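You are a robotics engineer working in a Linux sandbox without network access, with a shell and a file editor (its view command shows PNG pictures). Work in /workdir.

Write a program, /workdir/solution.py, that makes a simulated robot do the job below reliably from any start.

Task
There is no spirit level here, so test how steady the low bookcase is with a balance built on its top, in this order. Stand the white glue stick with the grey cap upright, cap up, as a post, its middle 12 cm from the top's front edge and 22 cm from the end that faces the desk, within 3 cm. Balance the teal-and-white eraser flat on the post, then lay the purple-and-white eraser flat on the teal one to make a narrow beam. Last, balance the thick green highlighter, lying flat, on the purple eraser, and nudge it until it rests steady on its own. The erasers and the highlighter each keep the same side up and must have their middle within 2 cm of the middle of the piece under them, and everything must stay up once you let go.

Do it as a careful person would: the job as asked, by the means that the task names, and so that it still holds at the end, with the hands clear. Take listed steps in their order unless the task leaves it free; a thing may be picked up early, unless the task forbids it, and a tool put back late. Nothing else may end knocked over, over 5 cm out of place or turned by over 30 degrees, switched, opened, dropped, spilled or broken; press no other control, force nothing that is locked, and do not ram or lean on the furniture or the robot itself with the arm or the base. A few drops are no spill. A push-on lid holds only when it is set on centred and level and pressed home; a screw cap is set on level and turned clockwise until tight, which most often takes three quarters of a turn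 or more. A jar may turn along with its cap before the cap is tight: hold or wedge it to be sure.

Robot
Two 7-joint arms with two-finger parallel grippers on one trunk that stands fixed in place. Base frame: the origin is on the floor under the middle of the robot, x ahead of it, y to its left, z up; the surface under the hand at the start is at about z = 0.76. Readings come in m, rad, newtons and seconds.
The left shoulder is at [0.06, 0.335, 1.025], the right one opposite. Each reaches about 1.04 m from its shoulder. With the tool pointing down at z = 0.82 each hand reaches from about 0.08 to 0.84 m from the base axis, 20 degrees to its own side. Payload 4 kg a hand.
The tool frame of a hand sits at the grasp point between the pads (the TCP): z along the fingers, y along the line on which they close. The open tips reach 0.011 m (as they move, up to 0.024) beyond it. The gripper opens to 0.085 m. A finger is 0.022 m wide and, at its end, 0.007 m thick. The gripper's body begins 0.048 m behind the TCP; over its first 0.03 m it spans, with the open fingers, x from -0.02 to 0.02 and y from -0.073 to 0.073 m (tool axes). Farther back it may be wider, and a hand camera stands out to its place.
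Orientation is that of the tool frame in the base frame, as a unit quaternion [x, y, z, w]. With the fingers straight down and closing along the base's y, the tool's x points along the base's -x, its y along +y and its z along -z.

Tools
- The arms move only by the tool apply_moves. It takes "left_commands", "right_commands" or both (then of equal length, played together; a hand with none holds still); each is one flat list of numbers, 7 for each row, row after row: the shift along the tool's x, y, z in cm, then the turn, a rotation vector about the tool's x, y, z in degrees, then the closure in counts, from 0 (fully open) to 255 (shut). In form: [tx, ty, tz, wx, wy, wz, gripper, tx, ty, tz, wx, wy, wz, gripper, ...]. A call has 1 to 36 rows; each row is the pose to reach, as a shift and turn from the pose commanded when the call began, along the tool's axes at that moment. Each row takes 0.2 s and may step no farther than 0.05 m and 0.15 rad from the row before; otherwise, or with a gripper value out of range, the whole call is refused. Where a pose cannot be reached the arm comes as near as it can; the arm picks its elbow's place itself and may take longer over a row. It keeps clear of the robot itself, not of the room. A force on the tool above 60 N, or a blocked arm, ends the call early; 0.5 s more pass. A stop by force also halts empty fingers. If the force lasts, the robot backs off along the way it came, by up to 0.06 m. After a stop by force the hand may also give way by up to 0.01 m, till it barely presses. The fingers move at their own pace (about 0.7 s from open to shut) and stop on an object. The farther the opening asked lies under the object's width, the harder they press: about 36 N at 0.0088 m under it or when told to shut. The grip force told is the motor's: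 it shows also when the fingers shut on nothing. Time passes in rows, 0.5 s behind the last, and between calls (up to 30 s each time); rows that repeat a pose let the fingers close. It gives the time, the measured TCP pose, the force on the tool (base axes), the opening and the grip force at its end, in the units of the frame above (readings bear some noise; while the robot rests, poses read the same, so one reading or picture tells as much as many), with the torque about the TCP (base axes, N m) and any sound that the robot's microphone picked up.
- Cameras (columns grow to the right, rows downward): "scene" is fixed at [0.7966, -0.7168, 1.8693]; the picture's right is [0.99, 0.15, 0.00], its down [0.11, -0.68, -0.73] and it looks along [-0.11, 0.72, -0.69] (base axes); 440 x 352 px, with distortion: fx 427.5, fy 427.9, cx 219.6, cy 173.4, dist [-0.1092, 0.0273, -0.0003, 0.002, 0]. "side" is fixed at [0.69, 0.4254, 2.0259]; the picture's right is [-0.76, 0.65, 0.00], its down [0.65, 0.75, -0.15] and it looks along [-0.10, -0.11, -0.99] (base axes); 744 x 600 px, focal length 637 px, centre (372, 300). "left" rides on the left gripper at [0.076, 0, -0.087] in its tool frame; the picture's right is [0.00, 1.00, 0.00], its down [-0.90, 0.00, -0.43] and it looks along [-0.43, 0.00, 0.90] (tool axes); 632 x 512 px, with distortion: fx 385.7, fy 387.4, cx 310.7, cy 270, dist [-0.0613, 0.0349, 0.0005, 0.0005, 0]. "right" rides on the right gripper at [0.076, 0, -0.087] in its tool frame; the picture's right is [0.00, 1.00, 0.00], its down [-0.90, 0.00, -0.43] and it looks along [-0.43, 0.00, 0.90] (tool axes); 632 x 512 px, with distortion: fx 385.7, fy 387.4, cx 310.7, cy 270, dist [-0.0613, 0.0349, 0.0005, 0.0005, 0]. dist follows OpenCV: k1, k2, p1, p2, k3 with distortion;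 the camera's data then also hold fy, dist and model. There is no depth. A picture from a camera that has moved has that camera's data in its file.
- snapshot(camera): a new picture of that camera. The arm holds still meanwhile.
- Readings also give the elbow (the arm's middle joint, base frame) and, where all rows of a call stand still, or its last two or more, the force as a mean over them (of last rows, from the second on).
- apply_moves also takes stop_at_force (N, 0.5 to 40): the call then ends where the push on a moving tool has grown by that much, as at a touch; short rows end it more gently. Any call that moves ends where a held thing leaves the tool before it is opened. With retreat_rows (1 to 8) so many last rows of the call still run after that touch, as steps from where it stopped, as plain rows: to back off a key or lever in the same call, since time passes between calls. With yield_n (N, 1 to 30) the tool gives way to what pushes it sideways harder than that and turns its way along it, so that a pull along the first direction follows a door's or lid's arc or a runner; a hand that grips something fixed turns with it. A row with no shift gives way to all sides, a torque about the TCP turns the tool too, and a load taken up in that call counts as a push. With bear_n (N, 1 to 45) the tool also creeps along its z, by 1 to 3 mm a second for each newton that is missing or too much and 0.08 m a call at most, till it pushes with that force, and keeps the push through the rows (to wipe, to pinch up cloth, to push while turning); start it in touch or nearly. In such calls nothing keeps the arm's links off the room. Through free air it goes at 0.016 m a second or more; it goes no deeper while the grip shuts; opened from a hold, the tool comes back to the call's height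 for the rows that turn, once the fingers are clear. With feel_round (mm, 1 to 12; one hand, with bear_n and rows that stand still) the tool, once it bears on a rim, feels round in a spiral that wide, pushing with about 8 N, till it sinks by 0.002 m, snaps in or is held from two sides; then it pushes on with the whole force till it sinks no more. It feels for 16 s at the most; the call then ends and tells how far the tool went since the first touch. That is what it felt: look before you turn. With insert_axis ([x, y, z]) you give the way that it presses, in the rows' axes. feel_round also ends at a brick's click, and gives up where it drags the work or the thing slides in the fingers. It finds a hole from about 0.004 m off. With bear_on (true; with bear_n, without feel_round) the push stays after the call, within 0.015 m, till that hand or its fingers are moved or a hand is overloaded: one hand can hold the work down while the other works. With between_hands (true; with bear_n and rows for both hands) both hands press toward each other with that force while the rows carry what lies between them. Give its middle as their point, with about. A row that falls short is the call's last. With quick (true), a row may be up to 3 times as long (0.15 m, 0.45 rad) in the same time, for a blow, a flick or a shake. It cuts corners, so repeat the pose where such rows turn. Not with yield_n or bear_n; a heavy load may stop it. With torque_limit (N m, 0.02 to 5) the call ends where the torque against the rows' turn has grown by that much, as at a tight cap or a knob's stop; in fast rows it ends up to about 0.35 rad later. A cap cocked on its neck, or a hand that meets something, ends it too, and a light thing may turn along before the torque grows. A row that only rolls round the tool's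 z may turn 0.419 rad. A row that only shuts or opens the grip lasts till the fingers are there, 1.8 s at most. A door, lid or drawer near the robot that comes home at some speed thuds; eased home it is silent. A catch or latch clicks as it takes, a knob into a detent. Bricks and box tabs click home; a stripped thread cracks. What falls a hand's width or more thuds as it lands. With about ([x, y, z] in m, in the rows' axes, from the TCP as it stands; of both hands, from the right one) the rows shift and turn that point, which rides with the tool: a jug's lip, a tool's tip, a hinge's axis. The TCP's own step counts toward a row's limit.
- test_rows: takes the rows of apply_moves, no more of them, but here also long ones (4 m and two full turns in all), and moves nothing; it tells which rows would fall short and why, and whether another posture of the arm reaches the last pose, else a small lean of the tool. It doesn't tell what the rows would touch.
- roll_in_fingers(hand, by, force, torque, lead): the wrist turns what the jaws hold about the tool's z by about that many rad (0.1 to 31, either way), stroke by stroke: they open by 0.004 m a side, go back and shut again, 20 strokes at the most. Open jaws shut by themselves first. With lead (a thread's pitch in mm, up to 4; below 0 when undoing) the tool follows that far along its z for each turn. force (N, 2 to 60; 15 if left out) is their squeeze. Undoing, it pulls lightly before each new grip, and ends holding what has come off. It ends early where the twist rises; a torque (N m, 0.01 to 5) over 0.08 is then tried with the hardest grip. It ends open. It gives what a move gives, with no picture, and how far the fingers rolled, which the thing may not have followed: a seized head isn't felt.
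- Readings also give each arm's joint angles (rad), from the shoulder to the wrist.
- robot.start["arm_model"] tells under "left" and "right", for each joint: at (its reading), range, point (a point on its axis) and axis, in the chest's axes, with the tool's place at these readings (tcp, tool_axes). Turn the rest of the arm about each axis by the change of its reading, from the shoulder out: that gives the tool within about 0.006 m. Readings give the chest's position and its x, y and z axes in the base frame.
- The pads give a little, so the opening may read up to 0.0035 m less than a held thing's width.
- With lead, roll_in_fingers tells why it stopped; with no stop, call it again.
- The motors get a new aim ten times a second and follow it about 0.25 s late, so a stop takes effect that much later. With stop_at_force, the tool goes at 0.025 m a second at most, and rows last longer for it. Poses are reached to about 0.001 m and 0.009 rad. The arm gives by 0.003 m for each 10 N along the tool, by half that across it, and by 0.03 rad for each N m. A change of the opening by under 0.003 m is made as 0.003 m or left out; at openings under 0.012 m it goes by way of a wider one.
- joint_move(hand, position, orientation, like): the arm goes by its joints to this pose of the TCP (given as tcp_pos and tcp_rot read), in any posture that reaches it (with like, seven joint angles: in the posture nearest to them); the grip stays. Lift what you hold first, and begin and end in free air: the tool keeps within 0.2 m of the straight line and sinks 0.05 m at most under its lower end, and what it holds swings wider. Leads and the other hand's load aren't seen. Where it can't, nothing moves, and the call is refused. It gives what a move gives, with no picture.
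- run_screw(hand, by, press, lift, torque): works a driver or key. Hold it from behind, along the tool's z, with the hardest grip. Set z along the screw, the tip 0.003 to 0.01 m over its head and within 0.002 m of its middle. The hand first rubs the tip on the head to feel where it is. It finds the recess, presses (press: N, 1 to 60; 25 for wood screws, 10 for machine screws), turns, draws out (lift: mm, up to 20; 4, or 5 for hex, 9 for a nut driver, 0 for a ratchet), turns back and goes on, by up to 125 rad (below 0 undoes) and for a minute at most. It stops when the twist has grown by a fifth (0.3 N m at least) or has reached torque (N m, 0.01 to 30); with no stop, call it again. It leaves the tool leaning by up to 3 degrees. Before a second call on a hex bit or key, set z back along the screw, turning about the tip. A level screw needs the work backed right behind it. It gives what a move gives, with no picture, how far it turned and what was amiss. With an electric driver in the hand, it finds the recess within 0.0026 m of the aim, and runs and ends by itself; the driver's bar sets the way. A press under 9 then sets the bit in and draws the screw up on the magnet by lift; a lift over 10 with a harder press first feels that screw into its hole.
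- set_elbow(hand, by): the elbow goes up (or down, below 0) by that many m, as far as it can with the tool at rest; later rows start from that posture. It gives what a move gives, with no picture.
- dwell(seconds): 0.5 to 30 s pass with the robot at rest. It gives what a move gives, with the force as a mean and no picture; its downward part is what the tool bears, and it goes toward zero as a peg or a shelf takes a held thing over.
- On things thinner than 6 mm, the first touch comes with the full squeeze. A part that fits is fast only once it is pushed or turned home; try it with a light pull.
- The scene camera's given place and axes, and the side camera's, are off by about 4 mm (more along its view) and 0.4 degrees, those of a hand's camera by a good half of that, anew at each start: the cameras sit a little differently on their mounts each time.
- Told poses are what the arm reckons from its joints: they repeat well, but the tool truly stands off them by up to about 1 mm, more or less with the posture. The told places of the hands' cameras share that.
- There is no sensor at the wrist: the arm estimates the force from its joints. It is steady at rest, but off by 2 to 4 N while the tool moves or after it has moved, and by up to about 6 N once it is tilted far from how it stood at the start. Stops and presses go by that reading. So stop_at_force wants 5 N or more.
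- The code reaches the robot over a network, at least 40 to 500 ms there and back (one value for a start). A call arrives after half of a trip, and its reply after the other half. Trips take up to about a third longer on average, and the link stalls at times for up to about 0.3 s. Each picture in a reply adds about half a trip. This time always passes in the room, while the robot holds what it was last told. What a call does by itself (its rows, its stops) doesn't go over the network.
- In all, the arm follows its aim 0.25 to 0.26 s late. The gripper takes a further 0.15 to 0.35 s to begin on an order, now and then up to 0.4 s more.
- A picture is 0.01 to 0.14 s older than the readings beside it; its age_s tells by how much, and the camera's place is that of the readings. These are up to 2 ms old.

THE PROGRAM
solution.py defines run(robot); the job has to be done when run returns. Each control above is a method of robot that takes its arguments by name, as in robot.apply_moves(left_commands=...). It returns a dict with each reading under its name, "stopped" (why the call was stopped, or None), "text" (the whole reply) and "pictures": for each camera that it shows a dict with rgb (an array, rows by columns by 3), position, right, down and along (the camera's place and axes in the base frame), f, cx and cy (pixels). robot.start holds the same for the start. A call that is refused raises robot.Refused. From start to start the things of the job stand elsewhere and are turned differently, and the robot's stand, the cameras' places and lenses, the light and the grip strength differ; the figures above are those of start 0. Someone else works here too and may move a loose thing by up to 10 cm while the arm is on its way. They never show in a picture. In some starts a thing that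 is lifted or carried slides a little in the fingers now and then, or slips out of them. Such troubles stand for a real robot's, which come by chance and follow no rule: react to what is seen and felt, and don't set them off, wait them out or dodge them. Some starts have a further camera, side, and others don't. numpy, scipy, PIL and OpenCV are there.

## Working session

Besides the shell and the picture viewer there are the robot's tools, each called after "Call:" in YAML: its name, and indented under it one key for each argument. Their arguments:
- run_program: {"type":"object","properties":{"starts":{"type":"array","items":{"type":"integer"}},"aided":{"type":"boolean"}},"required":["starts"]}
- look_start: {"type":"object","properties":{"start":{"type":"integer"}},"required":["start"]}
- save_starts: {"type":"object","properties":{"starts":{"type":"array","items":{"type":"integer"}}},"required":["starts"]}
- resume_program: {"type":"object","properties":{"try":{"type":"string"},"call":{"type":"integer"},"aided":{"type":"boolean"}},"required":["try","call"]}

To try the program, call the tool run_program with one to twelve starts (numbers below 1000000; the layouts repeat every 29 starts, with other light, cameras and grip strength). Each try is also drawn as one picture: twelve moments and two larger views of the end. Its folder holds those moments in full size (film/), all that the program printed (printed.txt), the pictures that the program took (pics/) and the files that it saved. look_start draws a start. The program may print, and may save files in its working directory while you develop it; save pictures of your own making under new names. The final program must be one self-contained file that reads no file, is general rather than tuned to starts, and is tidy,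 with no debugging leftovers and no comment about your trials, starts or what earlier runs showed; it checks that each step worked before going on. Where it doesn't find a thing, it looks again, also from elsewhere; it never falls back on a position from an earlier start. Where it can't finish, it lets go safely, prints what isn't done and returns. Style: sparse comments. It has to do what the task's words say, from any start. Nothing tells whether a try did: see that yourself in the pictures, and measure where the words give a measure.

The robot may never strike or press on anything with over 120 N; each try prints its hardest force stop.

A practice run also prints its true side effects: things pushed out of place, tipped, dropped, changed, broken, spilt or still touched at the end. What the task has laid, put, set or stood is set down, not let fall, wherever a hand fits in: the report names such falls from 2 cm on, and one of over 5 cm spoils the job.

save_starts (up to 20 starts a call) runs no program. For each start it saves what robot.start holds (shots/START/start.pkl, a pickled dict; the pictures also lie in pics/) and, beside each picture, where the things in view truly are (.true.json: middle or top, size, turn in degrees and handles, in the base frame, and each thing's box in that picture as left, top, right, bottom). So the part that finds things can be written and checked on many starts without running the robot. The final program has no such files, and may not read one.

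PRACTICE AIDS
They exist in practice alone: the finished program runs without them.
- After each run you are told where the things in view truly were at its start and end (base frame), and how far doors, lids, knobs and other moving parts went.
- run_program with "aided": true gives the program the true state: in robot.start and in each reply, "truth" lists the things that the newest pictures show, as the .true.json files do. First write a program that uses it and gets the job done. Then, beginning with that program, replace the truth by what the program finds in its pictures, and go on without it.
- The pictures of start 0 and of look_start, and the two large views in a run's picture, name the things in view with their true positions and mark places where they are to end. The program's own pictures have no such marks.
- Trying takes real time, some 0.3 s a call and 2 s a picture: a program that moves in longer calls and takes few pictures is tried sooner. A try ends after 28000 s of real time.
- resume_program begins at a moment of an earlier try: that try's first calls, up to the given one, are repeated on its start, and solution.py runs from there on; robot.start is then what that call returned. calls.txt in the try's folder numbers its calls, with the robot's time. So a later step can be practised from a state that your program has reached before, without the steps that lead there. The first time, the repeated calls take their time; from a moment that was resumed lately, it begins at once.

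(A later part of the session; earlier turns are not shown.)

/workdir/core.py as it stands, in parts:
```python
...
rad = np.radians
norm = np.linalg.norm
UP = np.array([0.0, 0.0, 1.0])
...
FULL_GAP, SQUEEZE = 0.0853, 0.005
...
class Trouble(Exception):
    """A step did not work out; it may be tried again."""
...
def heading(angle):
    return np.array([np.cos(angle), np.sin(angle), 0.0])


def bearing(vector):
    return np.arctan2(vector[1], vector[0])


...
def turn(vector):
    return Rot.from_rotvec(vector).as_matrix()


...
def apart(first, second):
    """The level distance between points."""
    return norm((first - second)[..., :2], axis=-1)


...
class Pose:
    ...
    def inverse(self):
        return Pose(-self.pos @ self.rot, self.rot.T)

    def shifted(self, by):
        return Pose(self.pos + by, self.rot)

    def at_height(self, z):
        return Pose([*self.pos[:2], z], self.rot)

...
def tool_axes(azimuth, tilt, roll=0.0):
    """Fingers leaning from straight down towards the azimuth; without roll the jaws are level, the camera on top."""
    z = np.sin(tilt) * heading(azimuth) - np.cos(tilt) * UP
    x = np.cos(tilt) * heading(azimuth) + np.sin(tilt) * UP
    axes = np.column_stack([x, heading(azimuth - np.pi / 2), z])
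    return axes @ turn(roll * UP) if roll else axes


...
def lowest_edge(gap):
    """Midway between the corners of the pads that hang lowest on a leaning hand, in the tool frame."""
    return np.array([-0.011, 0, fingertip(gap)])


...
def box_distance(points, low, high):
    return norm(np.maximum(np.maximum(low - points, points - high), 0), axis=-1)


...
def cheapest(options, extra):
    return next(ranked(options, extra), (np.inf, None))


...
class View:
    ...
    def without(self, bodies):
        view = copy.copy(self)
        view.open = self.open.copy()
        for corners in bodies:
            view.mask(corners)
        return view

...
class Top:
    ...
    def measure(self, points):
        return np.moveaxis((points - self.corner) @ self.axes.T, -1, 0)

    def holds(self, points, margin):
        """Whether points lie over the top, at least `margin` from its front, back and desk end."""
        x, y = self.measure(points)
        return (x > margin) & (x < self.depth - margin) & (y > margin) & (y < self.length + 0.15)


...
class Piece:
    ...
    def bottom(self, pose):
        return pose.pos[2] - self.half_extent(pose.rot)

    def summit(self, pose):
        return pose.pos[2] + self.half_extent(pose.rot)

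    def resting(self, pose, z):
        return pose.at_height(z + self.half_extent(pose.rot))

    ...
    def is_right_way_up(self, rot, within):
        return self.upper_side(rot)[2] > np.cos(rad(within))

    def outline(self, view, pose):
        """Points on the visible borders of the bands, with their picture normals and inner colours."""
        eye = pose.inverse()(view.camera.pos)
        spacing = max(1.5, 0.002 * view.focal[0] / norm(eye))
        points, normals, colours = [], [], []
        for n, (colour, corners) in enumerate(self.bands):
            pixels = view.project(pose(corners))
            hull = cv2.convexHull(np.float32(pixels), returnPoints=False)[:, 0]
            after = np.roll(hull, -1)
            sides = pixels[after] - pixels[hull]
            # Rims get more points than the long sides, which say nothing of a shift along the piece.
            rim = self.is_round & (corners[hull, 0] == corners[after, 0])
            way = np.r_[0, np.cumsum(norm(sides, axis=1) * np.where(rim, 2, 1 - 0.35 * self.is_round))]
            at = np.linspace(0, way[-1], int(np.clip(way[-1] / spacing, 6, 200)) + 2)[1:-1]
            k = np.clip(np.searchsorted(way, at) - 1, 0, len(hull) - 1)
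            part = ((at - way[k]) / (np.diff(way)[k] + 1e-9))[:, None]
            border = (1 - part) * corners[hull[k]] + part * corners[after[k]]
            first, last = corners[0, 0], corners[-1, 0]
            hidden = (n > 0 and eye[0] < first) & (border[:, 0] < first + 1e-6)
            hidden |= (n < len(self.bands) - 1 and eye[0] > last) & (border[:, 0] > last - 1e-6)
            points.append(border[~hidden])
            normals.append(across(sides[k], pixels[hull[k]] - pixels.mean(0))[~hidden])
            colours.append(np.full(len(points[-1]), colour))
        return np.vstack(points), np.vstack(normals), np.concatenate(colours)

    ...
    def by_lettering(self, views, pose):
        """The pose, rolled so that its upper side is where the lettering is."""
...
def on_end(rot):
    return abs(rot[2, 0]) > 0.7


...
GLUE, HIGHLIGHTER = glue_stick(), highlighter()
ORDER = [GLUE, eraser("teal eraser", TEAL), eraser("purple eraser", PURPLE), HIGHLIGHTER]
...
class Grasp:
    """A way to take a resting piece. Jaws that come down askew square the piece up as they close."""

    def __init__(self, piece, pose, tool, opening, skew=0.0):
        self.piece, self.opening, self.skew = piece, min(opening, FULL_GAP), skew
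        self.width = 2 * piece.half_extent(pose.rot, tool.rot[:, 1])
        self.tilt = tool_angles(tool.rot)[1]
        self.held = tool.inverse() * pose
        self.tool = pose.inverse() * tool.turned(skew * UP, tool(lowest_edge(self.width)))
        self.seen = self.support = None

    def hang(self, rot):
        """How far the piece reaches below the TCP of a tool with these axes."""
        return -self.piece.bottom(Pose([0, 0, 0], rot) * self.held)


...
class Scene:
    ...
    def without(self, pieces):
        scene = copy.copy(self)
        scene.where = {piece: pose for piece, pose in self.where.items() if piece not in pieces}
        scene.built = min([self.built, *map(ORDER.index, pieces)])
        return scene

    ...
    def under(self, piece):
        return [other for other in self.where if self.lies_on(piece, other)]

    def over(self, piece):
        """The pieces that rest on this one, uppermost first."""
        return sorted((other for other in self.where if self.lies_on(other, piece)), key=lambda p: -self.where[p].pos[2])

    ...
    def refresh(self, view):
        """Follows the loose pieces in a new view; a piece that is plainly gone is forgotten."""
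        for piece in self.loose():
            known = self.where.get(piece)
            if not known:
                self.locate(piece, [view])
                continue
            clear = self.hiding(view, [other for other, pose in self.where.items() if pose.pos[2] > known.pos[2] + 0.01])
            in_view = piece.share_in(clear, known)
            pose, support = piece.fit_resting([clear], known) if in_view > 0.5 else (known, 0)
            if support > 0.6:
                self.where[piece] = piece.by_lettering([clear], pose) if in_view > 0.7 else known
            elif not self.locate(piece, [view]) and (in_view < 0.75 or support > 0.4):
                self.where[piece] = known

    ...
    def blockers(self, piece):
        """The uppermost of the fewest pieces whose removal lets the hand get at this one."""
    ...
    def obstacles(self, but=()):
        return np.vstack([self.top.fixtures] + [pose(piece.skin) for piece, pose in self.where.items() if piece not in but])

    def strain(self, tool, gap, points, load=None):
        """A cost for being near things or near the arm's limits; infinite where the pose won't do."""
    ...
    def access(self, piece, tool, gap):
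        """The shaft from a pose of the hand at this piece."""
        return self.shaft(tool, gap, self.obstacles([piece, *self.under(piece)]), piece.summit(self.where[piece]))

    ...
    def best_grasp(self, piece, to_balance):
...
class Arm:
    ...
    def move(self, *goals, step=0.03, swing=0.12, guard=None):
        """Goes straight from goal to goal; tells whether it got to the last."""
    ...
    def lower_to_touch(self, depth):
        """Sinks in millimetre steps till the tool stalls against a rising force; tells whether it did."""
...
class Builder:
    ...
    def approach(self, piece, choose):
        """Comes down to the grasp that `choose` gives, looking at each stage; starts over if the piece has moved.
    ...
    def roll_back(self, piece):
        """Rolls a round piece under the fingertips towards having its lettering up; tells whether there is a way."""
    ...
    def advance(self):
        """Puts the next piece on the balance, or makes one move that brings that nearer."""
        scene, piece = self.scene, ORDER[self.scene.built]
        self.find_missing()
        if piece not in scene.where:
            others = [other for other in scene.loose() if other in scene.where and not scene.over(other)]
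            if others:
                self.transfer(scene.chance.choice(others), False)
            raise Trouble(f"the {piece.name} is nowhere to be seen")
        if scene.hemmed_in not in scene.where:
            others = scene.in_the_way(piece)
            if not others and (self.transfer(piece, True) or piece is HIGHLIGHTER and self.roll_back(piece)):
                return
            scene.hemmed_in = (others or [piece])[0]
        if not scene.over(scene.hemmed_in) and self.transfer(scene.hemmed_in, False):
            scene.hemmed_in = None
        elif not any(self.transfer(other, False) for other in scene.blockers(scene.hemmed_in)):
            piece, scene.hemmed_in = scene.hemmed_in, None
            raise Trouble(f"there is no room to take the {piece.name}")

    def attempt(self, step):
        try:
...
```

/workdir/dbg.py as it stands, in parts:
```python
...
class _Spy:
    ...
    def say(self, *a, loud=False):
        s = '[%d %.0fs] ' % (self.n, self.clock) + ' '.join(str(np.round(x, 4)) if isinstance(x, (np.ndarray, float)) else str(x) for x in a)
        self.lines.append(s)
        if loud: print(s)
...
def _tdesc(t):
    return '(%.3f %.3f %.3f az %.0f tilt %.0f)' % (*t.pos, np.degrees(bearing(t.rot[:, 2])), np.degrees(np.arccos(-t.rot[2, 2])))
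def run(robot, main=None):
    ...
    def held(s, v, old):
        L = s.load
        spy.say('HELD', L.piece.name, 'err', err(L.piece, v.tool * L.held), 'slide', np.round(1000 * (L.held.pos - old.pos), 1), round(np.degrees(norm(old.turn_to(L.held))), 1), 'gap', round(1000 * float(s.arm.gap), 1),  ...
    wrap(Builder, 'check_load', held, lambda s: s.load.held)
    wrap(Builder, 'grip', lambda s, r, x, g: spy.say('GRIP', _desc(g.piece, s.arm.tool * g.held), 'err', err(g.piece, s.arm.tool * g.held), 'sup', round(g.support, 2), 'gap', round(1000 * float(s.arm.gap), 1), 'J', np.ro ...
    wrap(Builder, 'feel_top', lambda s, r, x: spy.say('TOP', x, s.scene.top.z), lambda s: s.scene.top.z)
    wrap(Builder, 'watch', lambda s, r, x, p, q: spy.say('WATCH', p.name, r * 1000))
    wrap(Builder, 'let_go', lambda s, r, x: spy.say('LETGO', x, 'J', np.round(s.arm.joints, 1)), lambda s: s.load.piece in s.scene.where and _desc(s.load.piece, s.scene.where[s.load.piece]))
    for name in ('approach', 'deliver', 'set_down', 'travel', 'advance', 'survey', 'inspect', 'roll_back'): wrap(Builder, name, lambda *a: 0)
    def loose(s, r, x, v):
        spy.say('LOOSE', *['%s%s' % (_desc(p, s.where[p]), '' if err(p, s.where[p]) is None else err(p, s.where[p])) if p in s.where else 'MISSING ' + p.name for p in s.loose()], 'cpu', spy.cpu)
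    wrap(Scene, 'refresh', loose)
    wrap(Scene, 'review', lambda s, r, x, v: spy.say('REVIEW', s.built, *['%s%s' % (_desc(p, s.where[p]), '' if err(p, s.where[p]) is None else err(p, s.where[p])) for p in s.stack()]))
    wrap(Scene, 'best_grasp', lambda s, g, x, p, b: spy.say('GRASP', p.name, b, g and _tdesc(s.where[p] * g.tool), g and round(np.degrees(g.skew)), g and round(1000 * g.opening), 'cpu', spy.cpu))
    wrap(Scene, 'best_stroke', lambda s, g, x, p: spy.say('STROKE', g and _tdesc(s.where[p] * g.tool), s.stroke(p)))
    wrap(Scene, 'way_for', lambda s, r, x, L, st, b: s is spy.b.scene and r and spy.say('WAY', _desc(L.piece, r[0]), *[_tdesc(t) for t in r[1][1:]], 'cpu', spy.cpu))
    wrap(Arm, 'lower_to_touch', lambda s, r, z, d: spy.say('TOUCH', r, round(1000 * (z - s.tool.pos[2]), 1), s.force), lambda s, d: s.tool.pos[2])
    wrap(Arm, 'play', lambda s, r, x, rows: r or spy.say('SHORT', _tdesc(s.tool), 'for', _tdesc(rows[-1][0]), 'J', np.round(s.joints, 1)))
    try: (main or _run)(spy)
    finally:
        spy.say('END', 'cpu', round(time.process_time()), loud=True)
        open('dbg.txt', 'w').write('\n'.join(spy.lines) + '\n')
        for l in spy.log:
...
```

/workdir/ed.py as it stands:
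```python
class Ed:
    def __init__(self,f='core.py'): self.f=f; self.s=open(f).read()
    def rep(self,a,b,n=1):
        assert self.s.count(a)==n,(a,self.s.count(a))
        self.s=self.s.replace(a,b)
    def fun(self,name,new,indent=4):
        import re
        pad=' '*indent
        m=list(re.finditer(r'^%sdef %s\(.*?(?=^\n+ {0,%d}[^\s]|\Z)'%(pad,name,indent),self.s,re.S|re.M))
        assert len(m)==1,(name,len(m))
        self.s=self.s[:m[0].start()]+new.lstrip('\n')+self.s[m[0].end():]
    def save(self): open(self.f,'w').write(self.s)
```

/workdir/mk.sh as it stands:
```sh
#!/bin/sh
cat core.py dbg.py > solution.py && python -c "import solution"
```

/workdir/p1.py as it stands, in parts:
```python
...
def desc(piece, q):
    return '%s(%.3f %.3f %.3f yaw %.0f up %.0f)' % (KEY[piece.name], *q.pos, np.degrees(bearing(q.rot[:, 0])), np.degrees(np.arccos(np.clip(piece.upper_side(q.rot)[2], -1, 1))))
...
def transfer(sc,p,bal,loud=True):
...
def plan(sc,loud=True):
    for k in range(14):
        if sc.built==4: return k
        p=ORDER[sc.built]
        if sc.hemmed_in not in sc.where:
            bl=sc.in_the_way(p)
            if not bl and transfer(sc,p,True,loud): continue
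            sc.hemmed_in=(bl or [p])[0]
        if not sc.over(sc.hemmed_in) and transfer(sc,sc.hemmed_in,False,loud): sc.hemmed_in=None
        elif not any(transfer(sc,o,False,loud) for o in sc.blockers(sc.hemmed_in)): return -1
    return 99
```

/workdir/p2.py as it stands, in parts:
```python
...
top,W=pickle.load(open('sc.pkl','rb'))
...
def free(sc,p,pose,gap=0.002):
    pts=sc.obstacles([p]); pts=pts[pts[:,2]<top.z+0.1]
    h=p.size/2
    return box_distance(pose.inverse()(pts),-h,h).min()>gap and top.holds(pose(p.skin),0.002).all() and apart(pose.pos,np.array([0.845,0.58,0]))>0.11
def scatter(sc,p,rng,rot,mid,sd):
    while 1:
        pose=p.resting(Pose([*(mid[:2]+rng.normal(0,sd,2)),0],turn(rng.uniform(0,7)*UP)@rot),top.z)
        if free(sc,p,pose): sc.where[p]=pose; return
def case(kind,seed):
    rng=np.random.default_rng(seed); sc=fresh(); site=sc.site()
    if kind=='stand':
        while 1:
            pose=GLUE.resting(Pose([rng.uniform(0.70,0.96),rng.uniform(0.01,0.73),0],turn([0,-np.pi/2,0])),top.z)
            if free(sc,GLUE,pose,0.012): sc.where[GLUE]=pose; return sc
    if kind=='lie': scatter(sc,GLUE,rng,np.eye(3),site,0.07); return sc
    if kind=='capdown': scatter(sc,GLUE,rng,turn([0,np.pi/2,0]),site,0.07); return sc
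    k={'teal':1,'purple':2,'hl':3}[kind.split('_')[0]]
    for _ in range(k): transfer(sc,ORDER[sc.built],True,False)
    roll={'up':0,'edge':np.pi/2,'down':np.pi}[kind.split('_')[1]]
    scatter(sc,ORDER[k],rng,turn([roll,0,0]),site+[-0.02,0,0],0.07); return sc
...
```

```bash
cd /workdir && python - <<'E'
from ed import Ed
e=Ed()
e.rep("""            rim = self.is_round & (corners[hull, 0] == corners[after, 0])
            way = np.r_[0, np.cumsum(norm(sides, axis=1) * np.where(rim, 2, 1 - 0.35 * self.is_round))]
""","""            density = np.where(corners[hull, 0] == corners[after, 0], 2, 0.65) if self.is_round else 1
            way = np.r_[0, np.cumsum(density * norm(sides, axis=1))]
""")
e.rep("            if support > 0.6:\n                self.where[piece] = piece.by_lettering([clear]","            if support > (0.8 if piece is GLUE else 0.6):\n                self.where[piece] = piece.by_lettering([clear]")
e.fun('best_stroke','''
    def best_stroke(self, piece, strokes):
        """A pose of the shut fingers just over a lying piece, from which they have room for one of the strokes."""
        pose, points, options = self.where[piece], self.obstacles([piece]), []
        for stroke, back, tilt in itertools.product(strokes, (0, np.pi), rad([40, 50, 30])):
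            rot = tool_axes(bearing(pose.rot[:, 0]) + back, tilt)
            tips = Pose(pose.pos - stroke / 4, rot).at_height(piece.summit(pose) + 0.004)
            options.append((abs(tilt - rad(40)), Grasp(piece, pose, tips.shifted(-rot @ lowest_edge(0)), 0, stroke=stroke)))
        return cheapest(options, lambda grasp: self.access(piece, pose * grasp.tool, 0)[0]
                        + self.strain((pose * grasp.tool).shifted(grasp.stroke), 0, points))[1]
''')
e.fun('stroke','''
    def rolling_strokes(self, piece):
        """The finger travel that rolls the lettering to the top, or as far that way as the fingertips are wide."""
        pose = self.where[piece]
        if piece.is_right_way_up(pose.rot, 9) or self.under(piece):
            return []
        roll = np.arctan2(pose.rot[2, 1], pose.rot[2, 2]) % (2 * np.pi)
        roll -= 2 * np.pi * (roll > rad(255))
        stroke = np.cross(UP, pose.rot[:, 0]) * 0.9 * piece.size[2] * np.clip(roll, -1.2, 1.2)
        return [stroke] if self.can_slide(piece, 0.7 * stroke) else []

    def dragging_strokes(self, piece):
        """The finger travels that draw a lying piece out lengthwise to where it can be taken."""
        pose, strokes = self.where[piece], []
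        if on_end(pose.rot) or self.under(piece) or self.over(piece):
            return []
        for length in (-0.04, 0.04, -0.07, 0.07):
            stroke = length * heading(bearing(pose.rot[:, 1]) - np.pi / 2)
            then = self.without([piece])
            then.where[piece] = pose.shifted(stroke)
            if self.can_slide(piece, stroke) and then.best_grasp(piece, False):
                strokes.append(stroke)
        return strokes

    def can_slide(self, piece, shift):
        """Whether a lying piece stays well on the top and no more than grazes other things."""
        pose, core = self.where[piece], piece.size / 2 - 0.001
        points = pose.inverse()(self.obstacles([piece]) - np.linspace(0, shift, 8)[1:, None])
        return (box_distance(points, -core, core).min() > 0 and self.top.holds(pose.pos + shift, 0.03)
                and self.top.measure(pose(piece.skin) + shift)[0].max() < self.top.depth)
''')
e.rep('''    """A way to take a resting piece. Jaws that come down askew square the piece up as they close."""

    def __init__(self, piece, pose, tool, opening, skew=0.0):
        self.piece, self.opening, self.skew = piece, min(opening, FULL_GAP), skew
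''','''    """A way to take a resting piece, or to stroke it. Jaws that come down askew square it up as they close."""

    def __init__(self, piece, pose, tool, opening, skew=0.0, stroke=None):
        self.piece, self.opening, self.skew, self.stroke = piece, min(opening, FULL_GAP), skew, stroke
''')
e.fun('roll_back','''
    def stroke(self, piece, strokes):
        """Rolls or drags a lying piece under the shut fingertips; tells whether there is a way."""
        grasp = self.approach(piece, lambda: self.scene.best_stroke(piece, strokes(piece)))
        if not grasp:
            return False
        if not self.arm.lower_to_touch(0.009):
            raise Trouble(f"the fingers did not find the {piece.name}")
        self.arm.move(self.arm.aim.shifted(-0.001 * UP))
        self.arm.move(self.arm.aim.shifted(grasp.stroke), step=0.0015)
        self.arm.move(self.arm.aim.shifted(0.03 * UP), step=0.004)
        self.scene.where[piece] = self.scene.where[piece].shifted(grasp.stroke / 2)
        return True
''')
e.rep("""            if not others and (self.transfer(piece, True) or piece is HIGHLIGHTER and self.roll_back(piece)):
                return
""","""            if not others and self.transfer(piece, True):
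                return
            if not others and piece is HIGHLIGHTER and self.stroke(piece, scene.rolling_strokes):
                return
""")
e.rep("""            piece, scene.hemmed_in = scene.hemmed_in, None
            raise Trouble(f"there is no room to take the {piece.name}")
""","""            piece, scene.hemmed_in = scene.hemmed_in, None
            if not self.stroke(piece, scene.dragging_strokes):
                raise Trouble(f"there is no room to take the {piece.name}")
""")
e.save()
e=Ed('dbg.py')
e.rep("'roll_back'","'stroke'")
e.rep("lambda s, g, x, p: spy.say('STROKE', g and _tdesc(s.where[p] * g.tool), s.stroke(p))","lambda s, g, x, p, q: spy.say('STROKE', g and _tdesc(s.where[p] * g.tool), g and g.stroke)")
e.save()
e=Ed('p1.py')
e.rep("sc.blockers(sc.hemmed_in)): return -1","""sc.blockers(sc.hemmed_in)):
            p,sc.hemmed_in=sc.hemmed_in,None
            g=sc.best_stroke(p,sc.dragging_strokes(p))
            if not g: return -1
            if loud: print('   drag',desc(p,sc.where[p]),g.stroke)
            sc.where[p]=sc.where[p].shifted(g.stroke)""")
e.save()
e=Ed('p2.py')
e.rep("    if kind=='lie':","""    if kind.startswith('side'):
        p,o={'side':(GLUE,HIGHLIGHTER),'side2':(ORDER[1],HIGHLIGHTER),'side3':(GLUE,ORDER[1]),'side4':(HIGHLIGHTER,GLUE)}[kind]
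        if kind=='side2': transfer(sc,GLUE,True,False)
        if kind=='side4':
            for _ in range(3): transfer(sc,ORDER[sc.built],True,False)
            scatter(sc,p,rng,np.eye(3),site,0.03); return sc
        q=sc.where[o]
        while 1:
            pose=p.resting(Pose(q([rng.normal(0,0.02),rng.choice([-1,1])*((p.size[1]+o.size[1])/2+rng.uniform(0,0.018)),0]),turn((rng.normal(0,0.1)+rng.integers(2)*np.pi)*UP)@q.rot),top.z)
            if free(sc,p,pose,0): sc.where[p]=pose; return sc
    if kind=='lie':""")
e.save()
E
(N=20 timeout 550 python p2.py side side3 > o1.txt 2>&1 &) ; N=20 timeout 550 python p2.py side2 side4 > o2.txt 2>&1; sleep 60; cat o1.txt o2.txt
```

```text
side [6, 6, 6, 6, 5, 5, 6, 6, 4, 7, 7, 7, 5, 6, 5, 6, 6, 6, 5, 5] 139
side2 [5, 5, 5, 5, 5, 5, 5, 5, 5, 5, 6, 5, 5, 5, 5, 5, 5, 5, 5, 5] 48
side4 [1, 99, 1, 8, 8, 1, 1, 1, 1, 99, 1, 1, 1, 6, 1, 1, 99, 1, 8, 1] 46
```

```bash
cd /workdir && python p2.py side4 1 | cut -c1-220; python p2.py side4 9 | cut -c1-220 | head -24; sleep 30; cat o1.txt
```

```text
   purple(0.797 0.203 1.016 yaw -55 up 0) grasp (0.792 0.211 1.039 az -55 tilt 40) skew 0 open 52 -> purple(0.736 0.333 0.907 yaw 30 up 0) (0.728 0.328 0.930 az 30 tilt 40) via (0.760 0.270 1.060 az -13 tilt 40) (0.728 0
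   purple(0.736 0.333 0.907 yaw 30 up 0) grasp (0.728 0.328 0.930 az 30 tilt 40) skew 0 open 52 -> purple(0.797 0.203 1.016 yaw -55 up 0) (0.792 0.211 1.039 az -55 tilt 40) via (0.751 0.321 0.965 az -13 tilt 40) (0.773 0
   purple(0.797 0.203 1.016 yaw -55 up 0) grasp (0.792 0.211 1.039 az -55 tilt 40) skew 0 open 52 -> purple(0.736 0.333 0.907 yaw 30 up 0) (0.728 0.328 0.930 az 30 tilt 40) via (0.760 0.270 1.060 az -13 tilt 40) (0.728 0
   purple(0.736 0.333 0.907 yaw 30 up 0) grasp (0.728 0.328 0.930 az 30 tilt 40) skew 0 open 52 -> purple(0.797 0.203 1.016 yaw -55 up 0) (0.792 0.211 1.039 az -55 tilt 40) via (0.751 0.321 0.965 az -13 tilt 40) (0.773 0
   purple(0.797 0.203 1.016 yaw -55 up 0) grasp (0.792 0.211 1.039 az -55 tilt 40) skew 0 open 52 -> purple(0.736 0.333 0.907 yaw 30 up 0) (0.728 0.328 0.930 az 30 tilt 40) via (0.760 0.270 1.060 az -13 tilt 40) (0.728 0
   purple(0.736 0.333 0.907 yaw 30 up 0) grasp (0.728 0.328 0.930 az 30 tilt 40) skew 0 open 52 -> purple(0.797 0.203 1.016 yaw -55 up 0) (0.792 0.211 1.039 az -55 tilt 40) via (0.751 0.321 0.965 az -13 tilt 40) (0.773 0
   purple(0.797 0.203 1.016 yaw -55 up 0) grasp (0.792 0.211 1.039 az -55 tilt 40) skew 0 open 52 -> purple(0.736 0.333 0.907 yaw 30 up 0) (0.728 0.328 0.930 az 30 tilt 40) via (0.760 0.270 1.060 az -13 tilt 40) (0.728 0
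   purple(0.736 0.333 0.907 yaw 30 up 0) grasp (0.728 0.328 0.930 az 30 tilt 40) skew 0 open 52 -> purple(0.797 0.203 1.016 yaw -55 up 0) (0.792 0.211 1.039 az -55 tilt 40) via (0.751 0.321 0.965 az -13 tilt 40) (0.773 0
   purple(0.797 0.203 1.016 yaw -55 up 0) grasp (0.792 0.211 1.039 az -55 tilt 40) skew 0 open 52 -> purple(0.736 0.333 0.907 yaw 30 up 0) (0.728 0.328 0.930 az 30 tilt 40) via (0.760 0.270 1.060 az -13 tilt 40) (0.728 0
   purple(0.736 0.333 0.907 yaw 30 up 0) grasp (0.728 0.328 0.930 az 30 tilt 40) skew 0 open 52 -> purple(0.797 0.203 1.016 yaw -55 up 0) (0.792 0.211 1.039 az -55 tilt 40) via (0.751 0.321 0.965 az -13 tilt 40) (0.773 0
   purple(0.797 0.203 1.016 yaw -55 up 0) grasp (0.792 0.211 1.039 az -55 tilt 40) skew 0 open 52 -> purple(0.736 0.333 0.907 yaw 30 up 0) (0.728 0.328 0.930 az 30 tilt 40) via (0.760 0.270 1.060 az -13 tilt 40) (0.728 0
   purple(0.736 0.333 0.907 yaw 30 up 0) grasp (0.728 0.328 0.930 az 30 tilt 40) skew 0 open 52 -> purple(0.797 0.203 1.016 yaw -55 up 0) (0.792 0.211 1.039 az -55 tilt 40) via (0.751 0.321 0.965 az -13 tilt 40) (0.773 0
   purple(0.797 0.203 1.016 yaw -55 up 0) grasp (0.792 0.211 1.039 az -55 tilt 40) skew 0 open 52 -> purple(0.736 0.333 0.907 yaw 30 up 0) (0.728 0.328 0.930 az 30 tilt 40) via (0.760 0.270 1.060 az -13 tilt 40) (0.728 0
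   purple(0.736 0.333 0.907 yaw 30 up 0) grasp (0.728 0.328 0.930 az 30 tilt 40) skew 0 open 52 -> purple(0.797 0.203 1.016 yaw -55 up 0) (0.792 0.211 1.039 az -55 tilt 40) via (0.751 0.321 0.965 az -13 tilt 40) (0.773 0
99
   purple(0.797 0.203 1.016 yaw -55 up 0) grasp (0.792 0.211 1.039 az -55 tilt 40) skew 0 open 52 -> purple(0.736 0.333 0.907 yaw 30 up 0) (0.728 0.328 0.930 az 30 tilt 40) via (0.760 0.270 1.060 az -13 tilt 40) (0.728 0
   purple(0.736 0.333 0.907 yaw 30 up 0) grasp (0.728 0.328 0.930 az 30 tilt 40) skew 0 open 52 -> purple(0.797 0.203 1.016 yaw -55 up 0) (0.792 0.211 1.039 az -55 tilt 40) via (0.751 0.321 0.965 az -13 tilt 40) (0.773 0
   purple(0.797 0.203 1.016 yaw -55 up 0) grasp (0.792 0.211 1.039 az -55 tilt 40) skew 0 open 52 -> purple(0.736 0.333 0.907 yaw 30 up 0) (0.728 0.328 0.930 az 30 tilt 40) via (0.760 0.270 1.060 az -13 tilt 40) (0.728 0
   purple(0.736 0.333 0.907 yaw 30 up 0) grasp (0.728 0.328 0.930 az 30 tilt 40) skew 0 open 52 -> purple(0.797 0.203 1.016 yaw -55 up 0) (0.792 0.211 1.039 az -55 tilt 40) via (0.751 0.321 0.965 az -13 tilt 40) (0.773 0
   purple(0.797 0.203 1.016 yaw -55 up 0) grasp (0.792 0.211 1.039 az -55 tilt 40) skew 0 open 52 -> purple(0.736 0.333 0.907 yaw 30 up 0) (0.728 0.328 0.930 az 30 tilt 40) via (0.760 0.270 1.060 az -13 tilt 40) (0.728 0
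   purple(0.736 0.333 0.907 yaw 30 up 0) grasp (0.728 0.328 0.930 az 30 tilt 40) skew 0 open 52 -> purple(0.797 0.203 1.016 yaw -55 up 0) (0.792 0.211 1.039 az -55 tilt 40) via (0.751 0.321 0.965 az -13 tilt 40) (0.773 0
   purple(0.797 0.203 1.016 yaw -55 up 0) grasp (0.792 0.211 1.039 az -55 tilt 40) skew 0 open 52 -> purple(0.736 0.333 0.907 yaw 30 up 0) (0.728 0.328 0.930 az 30 tilt 40) via (0.760 0.270 1.060 az -13 tilt 40) (0.728 0
   purple(0.736 0.333 0.907 yaw 30 up 0) grasp (0.728 0.328 0.930 az 30 tilt 40) skew 0 open 52 -> purple(0.797 0.203 1.016 yaw -55 up 0) (0.792 0.211 1.039 az -55 tilt 40) via (0.751 0.321 0.965 az -13 tilt 40) (0.773 0
   purple(0.797 0.203 1.016 yaw -55 up 0) grasp (0.792 0.211 1.039 az -55 tilt 40) skew 0 open 52 -> purple(0.736 0.333 0.907 yaw 30 up 0) (0.728 0.328 0.930 az 30 tilt 40) via (0.760 0.270 1.060 az -13 tilt 40) (0.728 0
   purple(0.736 0.333 0.907 yaw 30 up 0) grasp (0.728 0.328 0.930 az 30 tilt 40) skew 0 open 52 -> purple(0.797 0.203 1.016 yaw -55 up 0) (0.792 0.211 1.039 az -55 tilt 40) via (0.751 0.321 0.965 az -13 tilt 40) (0.773 0
   purple(0.797 0.203 1.016 yaw -55 up 0) grasp (0.792 0.211 1.039 az -55 tilt 40) skew 0 open 52 -> purple(0.736 0.333 0.907 yaw 30 up 0) (0.728 0.328 0.930 az 30 tilt 40) via (0.760 0.270 1.060 az -13 tilt 40) (0.728 0
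   purple(0.736 0.333 0.907 yaw 30 up 0) grasp (0.728 0.328 0.930 az 30 tilt 40) skew 0 open 52 -> purple(0.797 0.203 1.016 yaw -55 up 0) (0.792 0.211 1.039 az -55 tilt 40) via (0.751 0.321 0.965 az -13 tilt 40) (0.773 0
   purple(0.797 0.203 1.016 yaw -55 up 0) grasp (0.792 0.211 1.039 az -55 tilt 40) skew 0 open 52 -> purple(0.736 0.333 0.907 yaw 30 up 0) (0.728 0.328 0.930 az 30 tilt 40) via (0.760 0.270 1.060 az -13 tilt 40) (0.728 0
   purple(0.736 0.333 0.907 yaw 30 up 0) grasp (0.728 0.328 0.930 az 30 tilt 40) skew 0 open 52 -> purple(0.797 0.203 1.016 yaw -55 up 0) (0.792 0.211 1.039 az -55 tilt 40) via (0.751 0.321 0.965 az -13 tilt 40) (0.773 0
99
side [6, 6, 6, 6, 5, 5, 6, 6, 4, 7, 7, 7, 5, 6, 5, 6, 6, 6, 5, 5] 139
```

```bash
cd /workdir && python - <<'E'
from ed import Ed
e=Ed()
e.rep("        return upper.bottom(above) > below.pos[2] and apart(above.pos, below.pos) < 0.035",
"        return below.pos[2] < upper.bottom(above) < lower.summit(below) + 0.03 and apart(above.pos, below.pos) < 0.035")
e.save()
E
cat o1.txt; (N=24 timeout 450 python p2.py side3 > o1.txt 2>&1 &) ; N=40 timeout 450 python p2.py side4 > o2.txt 2>&1; cat o1.txt o2.txt; python p2.py side 9 | cut -c1-150
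```

```text
side [6, 6, 6, 6, 5, 5, 6, 6, 4, 7, 7, 7, 5, 6, 5, 6, 6, 6, 5, 5] 139
side3 [6, 6, 6, 5, 6, 5, 6, 6, 5, 6, 6, 6, 6, 6, 4, 4, 6, 4, 6, -1] 131
side4 [1, 1, 1, 8, 8, 1, 1, 1, 1, 1, 1, 1, 1, 6, 1, 1, 1, 1, 8, 1, 1, 8, 1, 8, 8, 1, 1, 1, 1, 1, 1, 1, 1, 1, 1, 1, 1, 1, 1, 1] 86
  no grasp glue stick True 0.0
  no grasp glue stick False 0.0
  no grasp highlighter False 0.0
   drag glue(0.763 0.134 0.914 yaw 4 up 90) [-0.04 -0.   -0.  ]
  no grasp glue stick True 0.2
   glue(0.723 0.131 0.914 yaw 4 up 90) grasp (0.695 0.129 0.930 az 4 tilt 40) skew 0 open 55 -> glue(0.772 0.228 0.914 yaw 60 up 90) (0.757 0.203 0.93
  no grasp glue stick True 1.1
   glue(0.772 0.228 0.914 yaw 60 up 90) grasp (0.767 0.220 0.930 az 60 tilt 40) skew 0 open 55 -> glue(0.737 0.228 0.914 yaw 75 up 90) (0.734 0.219 0.
   glue(0.737 0.228 0.914 yaw 75 up 90) grasp (0.734 0.236 0.930 az -63 tilt 40) skew 42 open 85 -> glue(0.797 0.203 0.950 yaw 135 up 0) (0.786 0.214 
   teal(0.729 0.381 0.907 yaw -91 up 0) grasp (0.726 0.381 0.926 az -1 tilt 33) skew 0 open 85 -> teal(0.797 0.203 1.004 yaw -55 up 0) (0.794 0.201 1.
   purple(0.740 0.031 0.907 yaw 0 up 0) grasp (0.730 0.031 0.930 az 0 tilt 40) skew 0 open 52 -> purple(0.797 0.203 1.016 yaw -55 up 0) (0.792 0.211 1
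   hl(0.779 0.102 0.910 yaw 0 up 0) grasp (0.770 0.102 0.930 az 0 tilt 40) skew 0 open 47 -> hl(0.797 0.203 1.030 yaw 35 up 0) (0.789 0.198 1.050 az 3
7
```

```bash
cd /workdir && ./mk.sh && sed -n 160,168p runs/017_start20/calls.txt | cut -c1-120
```

```text
160 229.4 s apply_moves
161 229.5 s snapshot
162 234.0 s apply_moves
163 234.0 s snapshot
164 235.8 s apply_moves
165 235.9 s snapshot
166 239.5 s apply_moves
167 239.6 s snapshot
168 241.4 s apply_moves
```

Call:
resume_program:
  try: "017_start20"
  call: 165
  aided: true

```text
start 20: the program ran to its end; ended at 615 s after 303 calls; force stops 0; side effects: none; picture: runs/018_start20/film.png
truly, at the start (base frame, m): glue stick middle [0.879, 0.107, 0.948], turned 38.0 degrees; low bookcase top top [0.838, 0.37, 0.9], turned -90.0 degrees; eraser middle [0.73, 0.38, 0.906], turned -90.0 degrees; eraser middle [0.74, 0.03, 0.906], turned 0.0 degrees; highlighter middle [0.78, 0.1, 0.908], turned 0.0 degrees; mug middle [0.53, -0.2, 0.807], turned -50.0 degrees; code slip middle [0.51, -0.325, 0.761], its own corners [[0.457, -0.355, 0.76], [0.556, -0.365, 0.76], [0.563, -0.296, 0.76], [0.464, -0.285, 0.76]], 100% lying open
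truly, at the end (base frame, m): glue stick middle [0.795, 0.198, 0.948], turned -26.0 degrees; low bookcase top top [0.838, 0.37, 0.9], turned -90.0 degrees; eraser middle [0.796, 0.199, 1.003], turned 124.0 degrees; eraser middle [0.794, 0.198, 1.014], turned -56.0 degrees; highlighter middle [0.795, 0.198, 1.028], turned 34.0 degrees; desk fan vanes middle [0.803, 0.58, 1.165], turned to 0.0 degrees (shut 0.0, open 180.0)
truly, parts that move: desk fan vanes turns from 0 (shut) to 180 (open) degrees: 0 at the start, 0 to 0 on the way, 0 at the end; desk fan speed dial turns from 0 (shut) to 120 (open) degrees: 0 at the start, 0 to 0 on the way, 0 at the end; desk lamp switch slides from 0 (shut) to 2 (open) mm: -0 at the start, -0 to -0 on the way, -0 at the end
Setback: the glue stick slipped out of the fingers.
Setback: the teal eraser slipped out of the fingers.
The glue stick stands 11.7 cm from the front edge and 22.1 cm from the desk end.
The teal eraser lies 2 mm off the middle of the piece below.
The purple eraser lies 3 mm off the middle of the piece below.
The highlighter lies 1 mm off the middle of the piece below.
[303 615s] END cpu 30
```

```bash
cd /workdir && grep -v "LOOSE" runs/018_start20/dbg.txt | cut -c1-210 | head -70
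```

```text
[2 239s] UNFOLD
[10 247s] GRASP glue stick True None None None cpu 0.0
[10 247s] GRASP glue stick False None None None cpu 0.0
[10 247s] GRASP glue stick False (0.763 0.136 0.926 az 3 tilt 40) 0 55 cpu 2.0
[10 247s] GRASP highlighter False None None None cpu 0.0
[10 247s] GRASP glue stick False None None None cpu 0.0
[10 247s] GRASP glue stick False (0.687 0.132 0.926 az 3 tilt 40) 0 55 cpu 0.5
[10 247s] GRASP glue stick False (0.848 0.140 0.926 az 3 tilt 40) 0 55 cpu 0.7
[10 247s] STROKE (0.775 0.137 0.953 az 3 tilt 40) [-0.0399 -0.0021  0.    ]
[20 273s] MOVED glue [0.773, 0.138, 0.913] [0.773, 0.134, 0.912] -87.0 90 tcp [0.7749 0.1357 0.9513]
[24 276s] TOUCH True 3.8 [2.3 1.8 2.9]
[26 283s] MOVED glue [0.773, 0.136, 0.912] [0.733, 0.134, 0.912] -87.0 90 tcp [0.776  0.1359 0.9492]
[33 292s] REVIEW 0
[33 292s] GRASP glue stick True (0.685 0.131 0.926 az 3 tilt 40) 0 55 cpu 0.2
[46 305s] TOUCH True 2.6 [2.2 0.1 1.4]
[47 306s] TOP 0.898 0.8995
[49 308s] GRIP glue(0.731 0.134 0.912 yaw -177 up 90) err [-1.3 -0.2  0.1] sup 0.95 gap 24.8 J [ 0.6  0.6  0.3  1.7  0.6  0.3 -1. ]
[49 308s] WAY glue(0.797 0.197 0.948 yaw 15 up 0) (0.685 0.131 1.014 az 3 tilt 40) (0.709 0.147 1.014 az 6 tilt 43) (0.733 0.162 1.014 az 9 tilt 45) (0.757 0.178 1.014 az 12 tilt 48) (0.782 0.193 1.014 az 15 ti
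[51 311s] HELD glue stick err [-0.7 -0.4  0.1] slide [0. 0. 0.] 0.0 gap 24.8 cpu 0.0
[53 313s] HELD glue stick err [ 0.  -0.7 -0.1] slide [0. 0. 0.] 0.0 gap 24.8 cpu 0.0
[55 315s] HELD glue stick err [-0.8 -0.6  0.1] slide [0. 0. 0.] 0.0 gap 24.8 cpu 0.0
[57 318s] HELD glue stick err [-1.5 -0.8  0. ] slide [0. 0. 0.] 0.0 gap 24.8 cpu 0.0
[58 319s] STOP stopped in row 7 (left hand): the held thing left the tool; the commanded pose is now the  [0.7781 0.1905 1.0139] [-0.2 -0.1 -0.6]
[58 319s] SHORT (0.778 0.191 1.014 az 15 tilt 50) for (0.782 0.193 1.014 az 15 tilt 50) J [ 0.2  0.7 -0.2  1.4  1.2  0.7  1.5]
[59 322s] TROUBLE check_load the glue stick slipped out of the fingers
[65 332s] REVIEW 0
[65 332s] GRASP glue stick True (0.810 0.220 0.928 az -57 tilt 40) 42 85 cpu 0.4
[74 346s] GRIP glue(0.817 0.211 0.912 yaw 122 up 90) err [ 0.8 -0.4  0.1] sup 0.95 gap 24.8 J [-0.3  1.1 -0.7  0.9  0.   0.9  1.1]
[74 346s] WAY glue(0.797 0.197 0.948 yaw 135 up 0) (0.810 0.221 0.980 az -57 tilt 40) (0.804 0.218 0.980 az -54 tilt 42) (0.798 0.215 0.980 az -51 tilt 45) (0.792 0.212 0.980 az -48 tilt 47) (0.786 0.209 0.980 
[76 348s] HELD glue stick err [ 1.3 -0.2 -0.1] slide [0. 0. 0.] 0.0 gap 24.8 cpu 0.0
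[78 350s] HELD glue stick err [ 0.   0.  -0.2] slide [0. 0. 0.] 0.0 gap 24.8 cpu 0.0
[80 353s] HELD glue stick err [-0.2 -0.5 -0.5] slide [0. 0. 0.] 0.0 gap 24.8 cpu 0.7
[82 356s] HELD glue stick err [ 0.1 -0.8 -0.2] slide [0. 0. 0.] 0.0 gap 24.8 cpu 0.0
[84 359s] HELD glue stick err [ 1.  -0.3  0.8] slide [0. 0. 0.] 0.0 gap 24.8 cpu 0.0
[86 360s] HELD glue stick err [ 1.2 -0.7  0.7] slide [0. 0. 0.] 0.0 gap 24.8 cpu 0.0
[92 365s] TOUCH True 2.7 [1.  1.  0.8]
[93 365s] HELD glue stick err [ 1.3 -0.8  0.1] slide [0. 0. 0.] 0.0 gap 24.8 cpu 0.0
[97 374s] LETGO glue(0.796 0.197 0.948 yaw 97 up 0) J [-0.1  0.7 -0.1  1.1 -0.8  0.9 -1.9]
[101 382s] REVIEW 1 glue(0.795 0.198 0.948 yaw -8 up 0)[-0.3 -0.1 -0. ]
[101 382s] GRASP teal eraser True (0.726 0.380 0.924 az -1 tilt 33) 0 85 cpu 0.1
[110 392s] GRIP teal(0.729 0.380 0.905 yaw -90 up 0) err [-0.6  0.  -0.6] sup 0.95 gap 62.0 J [-0.2  0.6 -0.2  1.6  0.2  0.4 -0. ]
[110 392s] WAY teal(0.795 0.198 1.002 yaw -56 up 0) (0.727 0.379 0.944 az 0 tilt 33) (0.750 0.340 0.944 az 17 tilt 33) (0.774 0.300 0.944 az 34 tilt 33) (0.774 0.300 1.041 az 34 tilt 33) cpu 0.1
[112 394s] HELD teal eraser err [-0.8 -0.  -0.2] slide [0. 0. 0.] 0.0 gap 62.0 cpu 0.0
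[114 396s] HELD teal eraser err [-0.4 -0.2 -1.2] slide [0. 0. 0.] 0.0 gap 62.0 cpu 0.0
[116 397s] HELD teal eraser err [-0.2 -0.2 -1.6] slide [0. 0. 0.] 0.0 gap 62.0 cpu 0.0
[118 399s] HELD teal eraser err [ 0.2 -0.5 -1.4] slide [0. 0. 0.] 0.0 gap 62.0 cpu 0.0
[119 400s] STOP stopped in row 5 (left hand): the held thing left the tool; the commanded pose is now the  [0.7738 0.3001 1.0392] [ 0.9  0.7 -1.6]
[119 400s] SHORT (0.774 0.300 1.039 az 35 tilt 33) for (0.774 0.300 1.041 az 34 tilt 33) J [ 0.4  0.7  0.3  1.   0.2  1.  -0.8]
[120 402s] TROUBLE check_load the teal eraser slipped out of the fingers
[126 409s] REVIEW 1 glue(0.795 0.198 0.948 yaw -26 up 0)[-0.4 -0.1 -0. ]
[126 409s] GRASP teal eraser True None None None cpu 0.2
[126 409s] GRASP teal eraser False (0.763 0.299 0.922 az 8 tilt 50) 0 85 cpu 1.4
[135 422s] GRIP teal(0.781 0.302 0.911 yaw -82 up 90) err [-0.3  0.8 -0.5] sup 0.66 gap 62.0 J [ 0.4  0.7  0.4  1.7  0.2 -0.1 -0.5]
[135 422s] WAY teal(0.737 0.327 0.905 yaw 120 up 0) (0.763 0.299 0.964 az 8 tilt 50) (0.754 0.304 0.964 az 13 tilt 47) (0.745 0.310 0.964 az 19 tilt 45) (0.735 0.315 0.964 az 24 tilt 42) (0.726 0.321 0.964 az 3
[137 425s] HELD teal eraser err [ 0.3  0.5 -0.1] slide [0. 0. 0.] 0.0 gap 62.0 cpu 0.0
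[139 427s] HELD teal eraser err [-0.8 -0.6 -0.8] slide [0. 0. 0.] 0.0 gap 62.0 cpu 0.0
[141 429s] HELD teal eraser err [ 0.2 -1.   0.2] slide [0. 0. 0.] 0.0 gap 62.0 cpu 0.0
[143 432s] HELD teal eraser err [-0.1 -1.2 -0.1] slide [0. 0. 0.] 0.0 gap 62.0 cpu 0.0
[145 434s] HELD teal eraser err [-1.  -1.1 -0.2] slide [0. 0. 0.] 0.0 gap 62.0 cpu 0.0
[147 435s] HELD teal eraser err [-0.1 -1.3 -1.1] slide [0.3 0.  1.1] 3.1 gap 62.0 cpu 0.0
[149 437s] HELD teal eraser err [-1.8 -1.8 -2.2] slide [2.4 0.  0.3] 11.8 gap 62.0 cpu 0.2
[151 439s] HELD teal eraser err [-1.7 -0.8 -3.3] slide [0. 0. 0.] 0.0 gap 62.0 cpu 0.2
[160 447s] TOUCH True 5.0 [0.6 0.6 3.6]
[161 447s] HELD teal eraser err [-1.6 -0.5 -3.4] slide [0. 0. 0.] 0.0 gap 62.0 cpu 0.3
[165 456s] LETGO teal(0.736 0.326 0.905 yaw 120 up 0) J [0.3 0.4 0.  1.6 1.1 0.7 1.6]
[169 464s] REVIEW 1 glue(0.795 0.198 0.948 yaw -7 up 0)[-0.4  0.  -0. ]
[169 464s] GRASP teal eraser True (0.732 0.324 0.923 az 31 tilt 40) 0 85 cpu 0.1
[178 475s] GRIP teal(0.738 0.327 0.905 yaw 120 up 0) err [-0.2 -0.1 -1. ] sup 0.95 gap 62.0 J [ 0.5  0.7  0.5  1.6  0.3  0.4 -1. ]
[178 475s] WAY teal(0.795 0.198 1.002 yaw 124 up 0) (0.732 0.324 0.944 az 30 tilt 40) (0.752 0.311 0.944 az 32 tilt 40) (0.771 0.298 0.944 az 34 tilt 40) (0.771 0.298 1.041 az 34 tilt 40) cpu 0.0
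[180 476s] HELD teal eraser err [-0.2 -0.3 -0.7] slide [0. 0. 0.] 0.0 gap 62.0 cpu 0.0
```

```bash
cd /workdir && python - <<'E'
from ed import Ed
e=Ed()
e.rep("""        self.scene.where[piece] = self.scene.where[piece].shifted(grasp.stroke / 2)
""","""        pose = self.scene.where[piece]
        lengthwise = pose.rot[:, 0] * (pose.rot[:, 0] @ grasp.stroke)
        self.scene.where[piece] = pose.shifted((grasp.stroke + lengthwise) / 2)
""")
e.save()
E
./mk.sh
```

```text
(no output)
```

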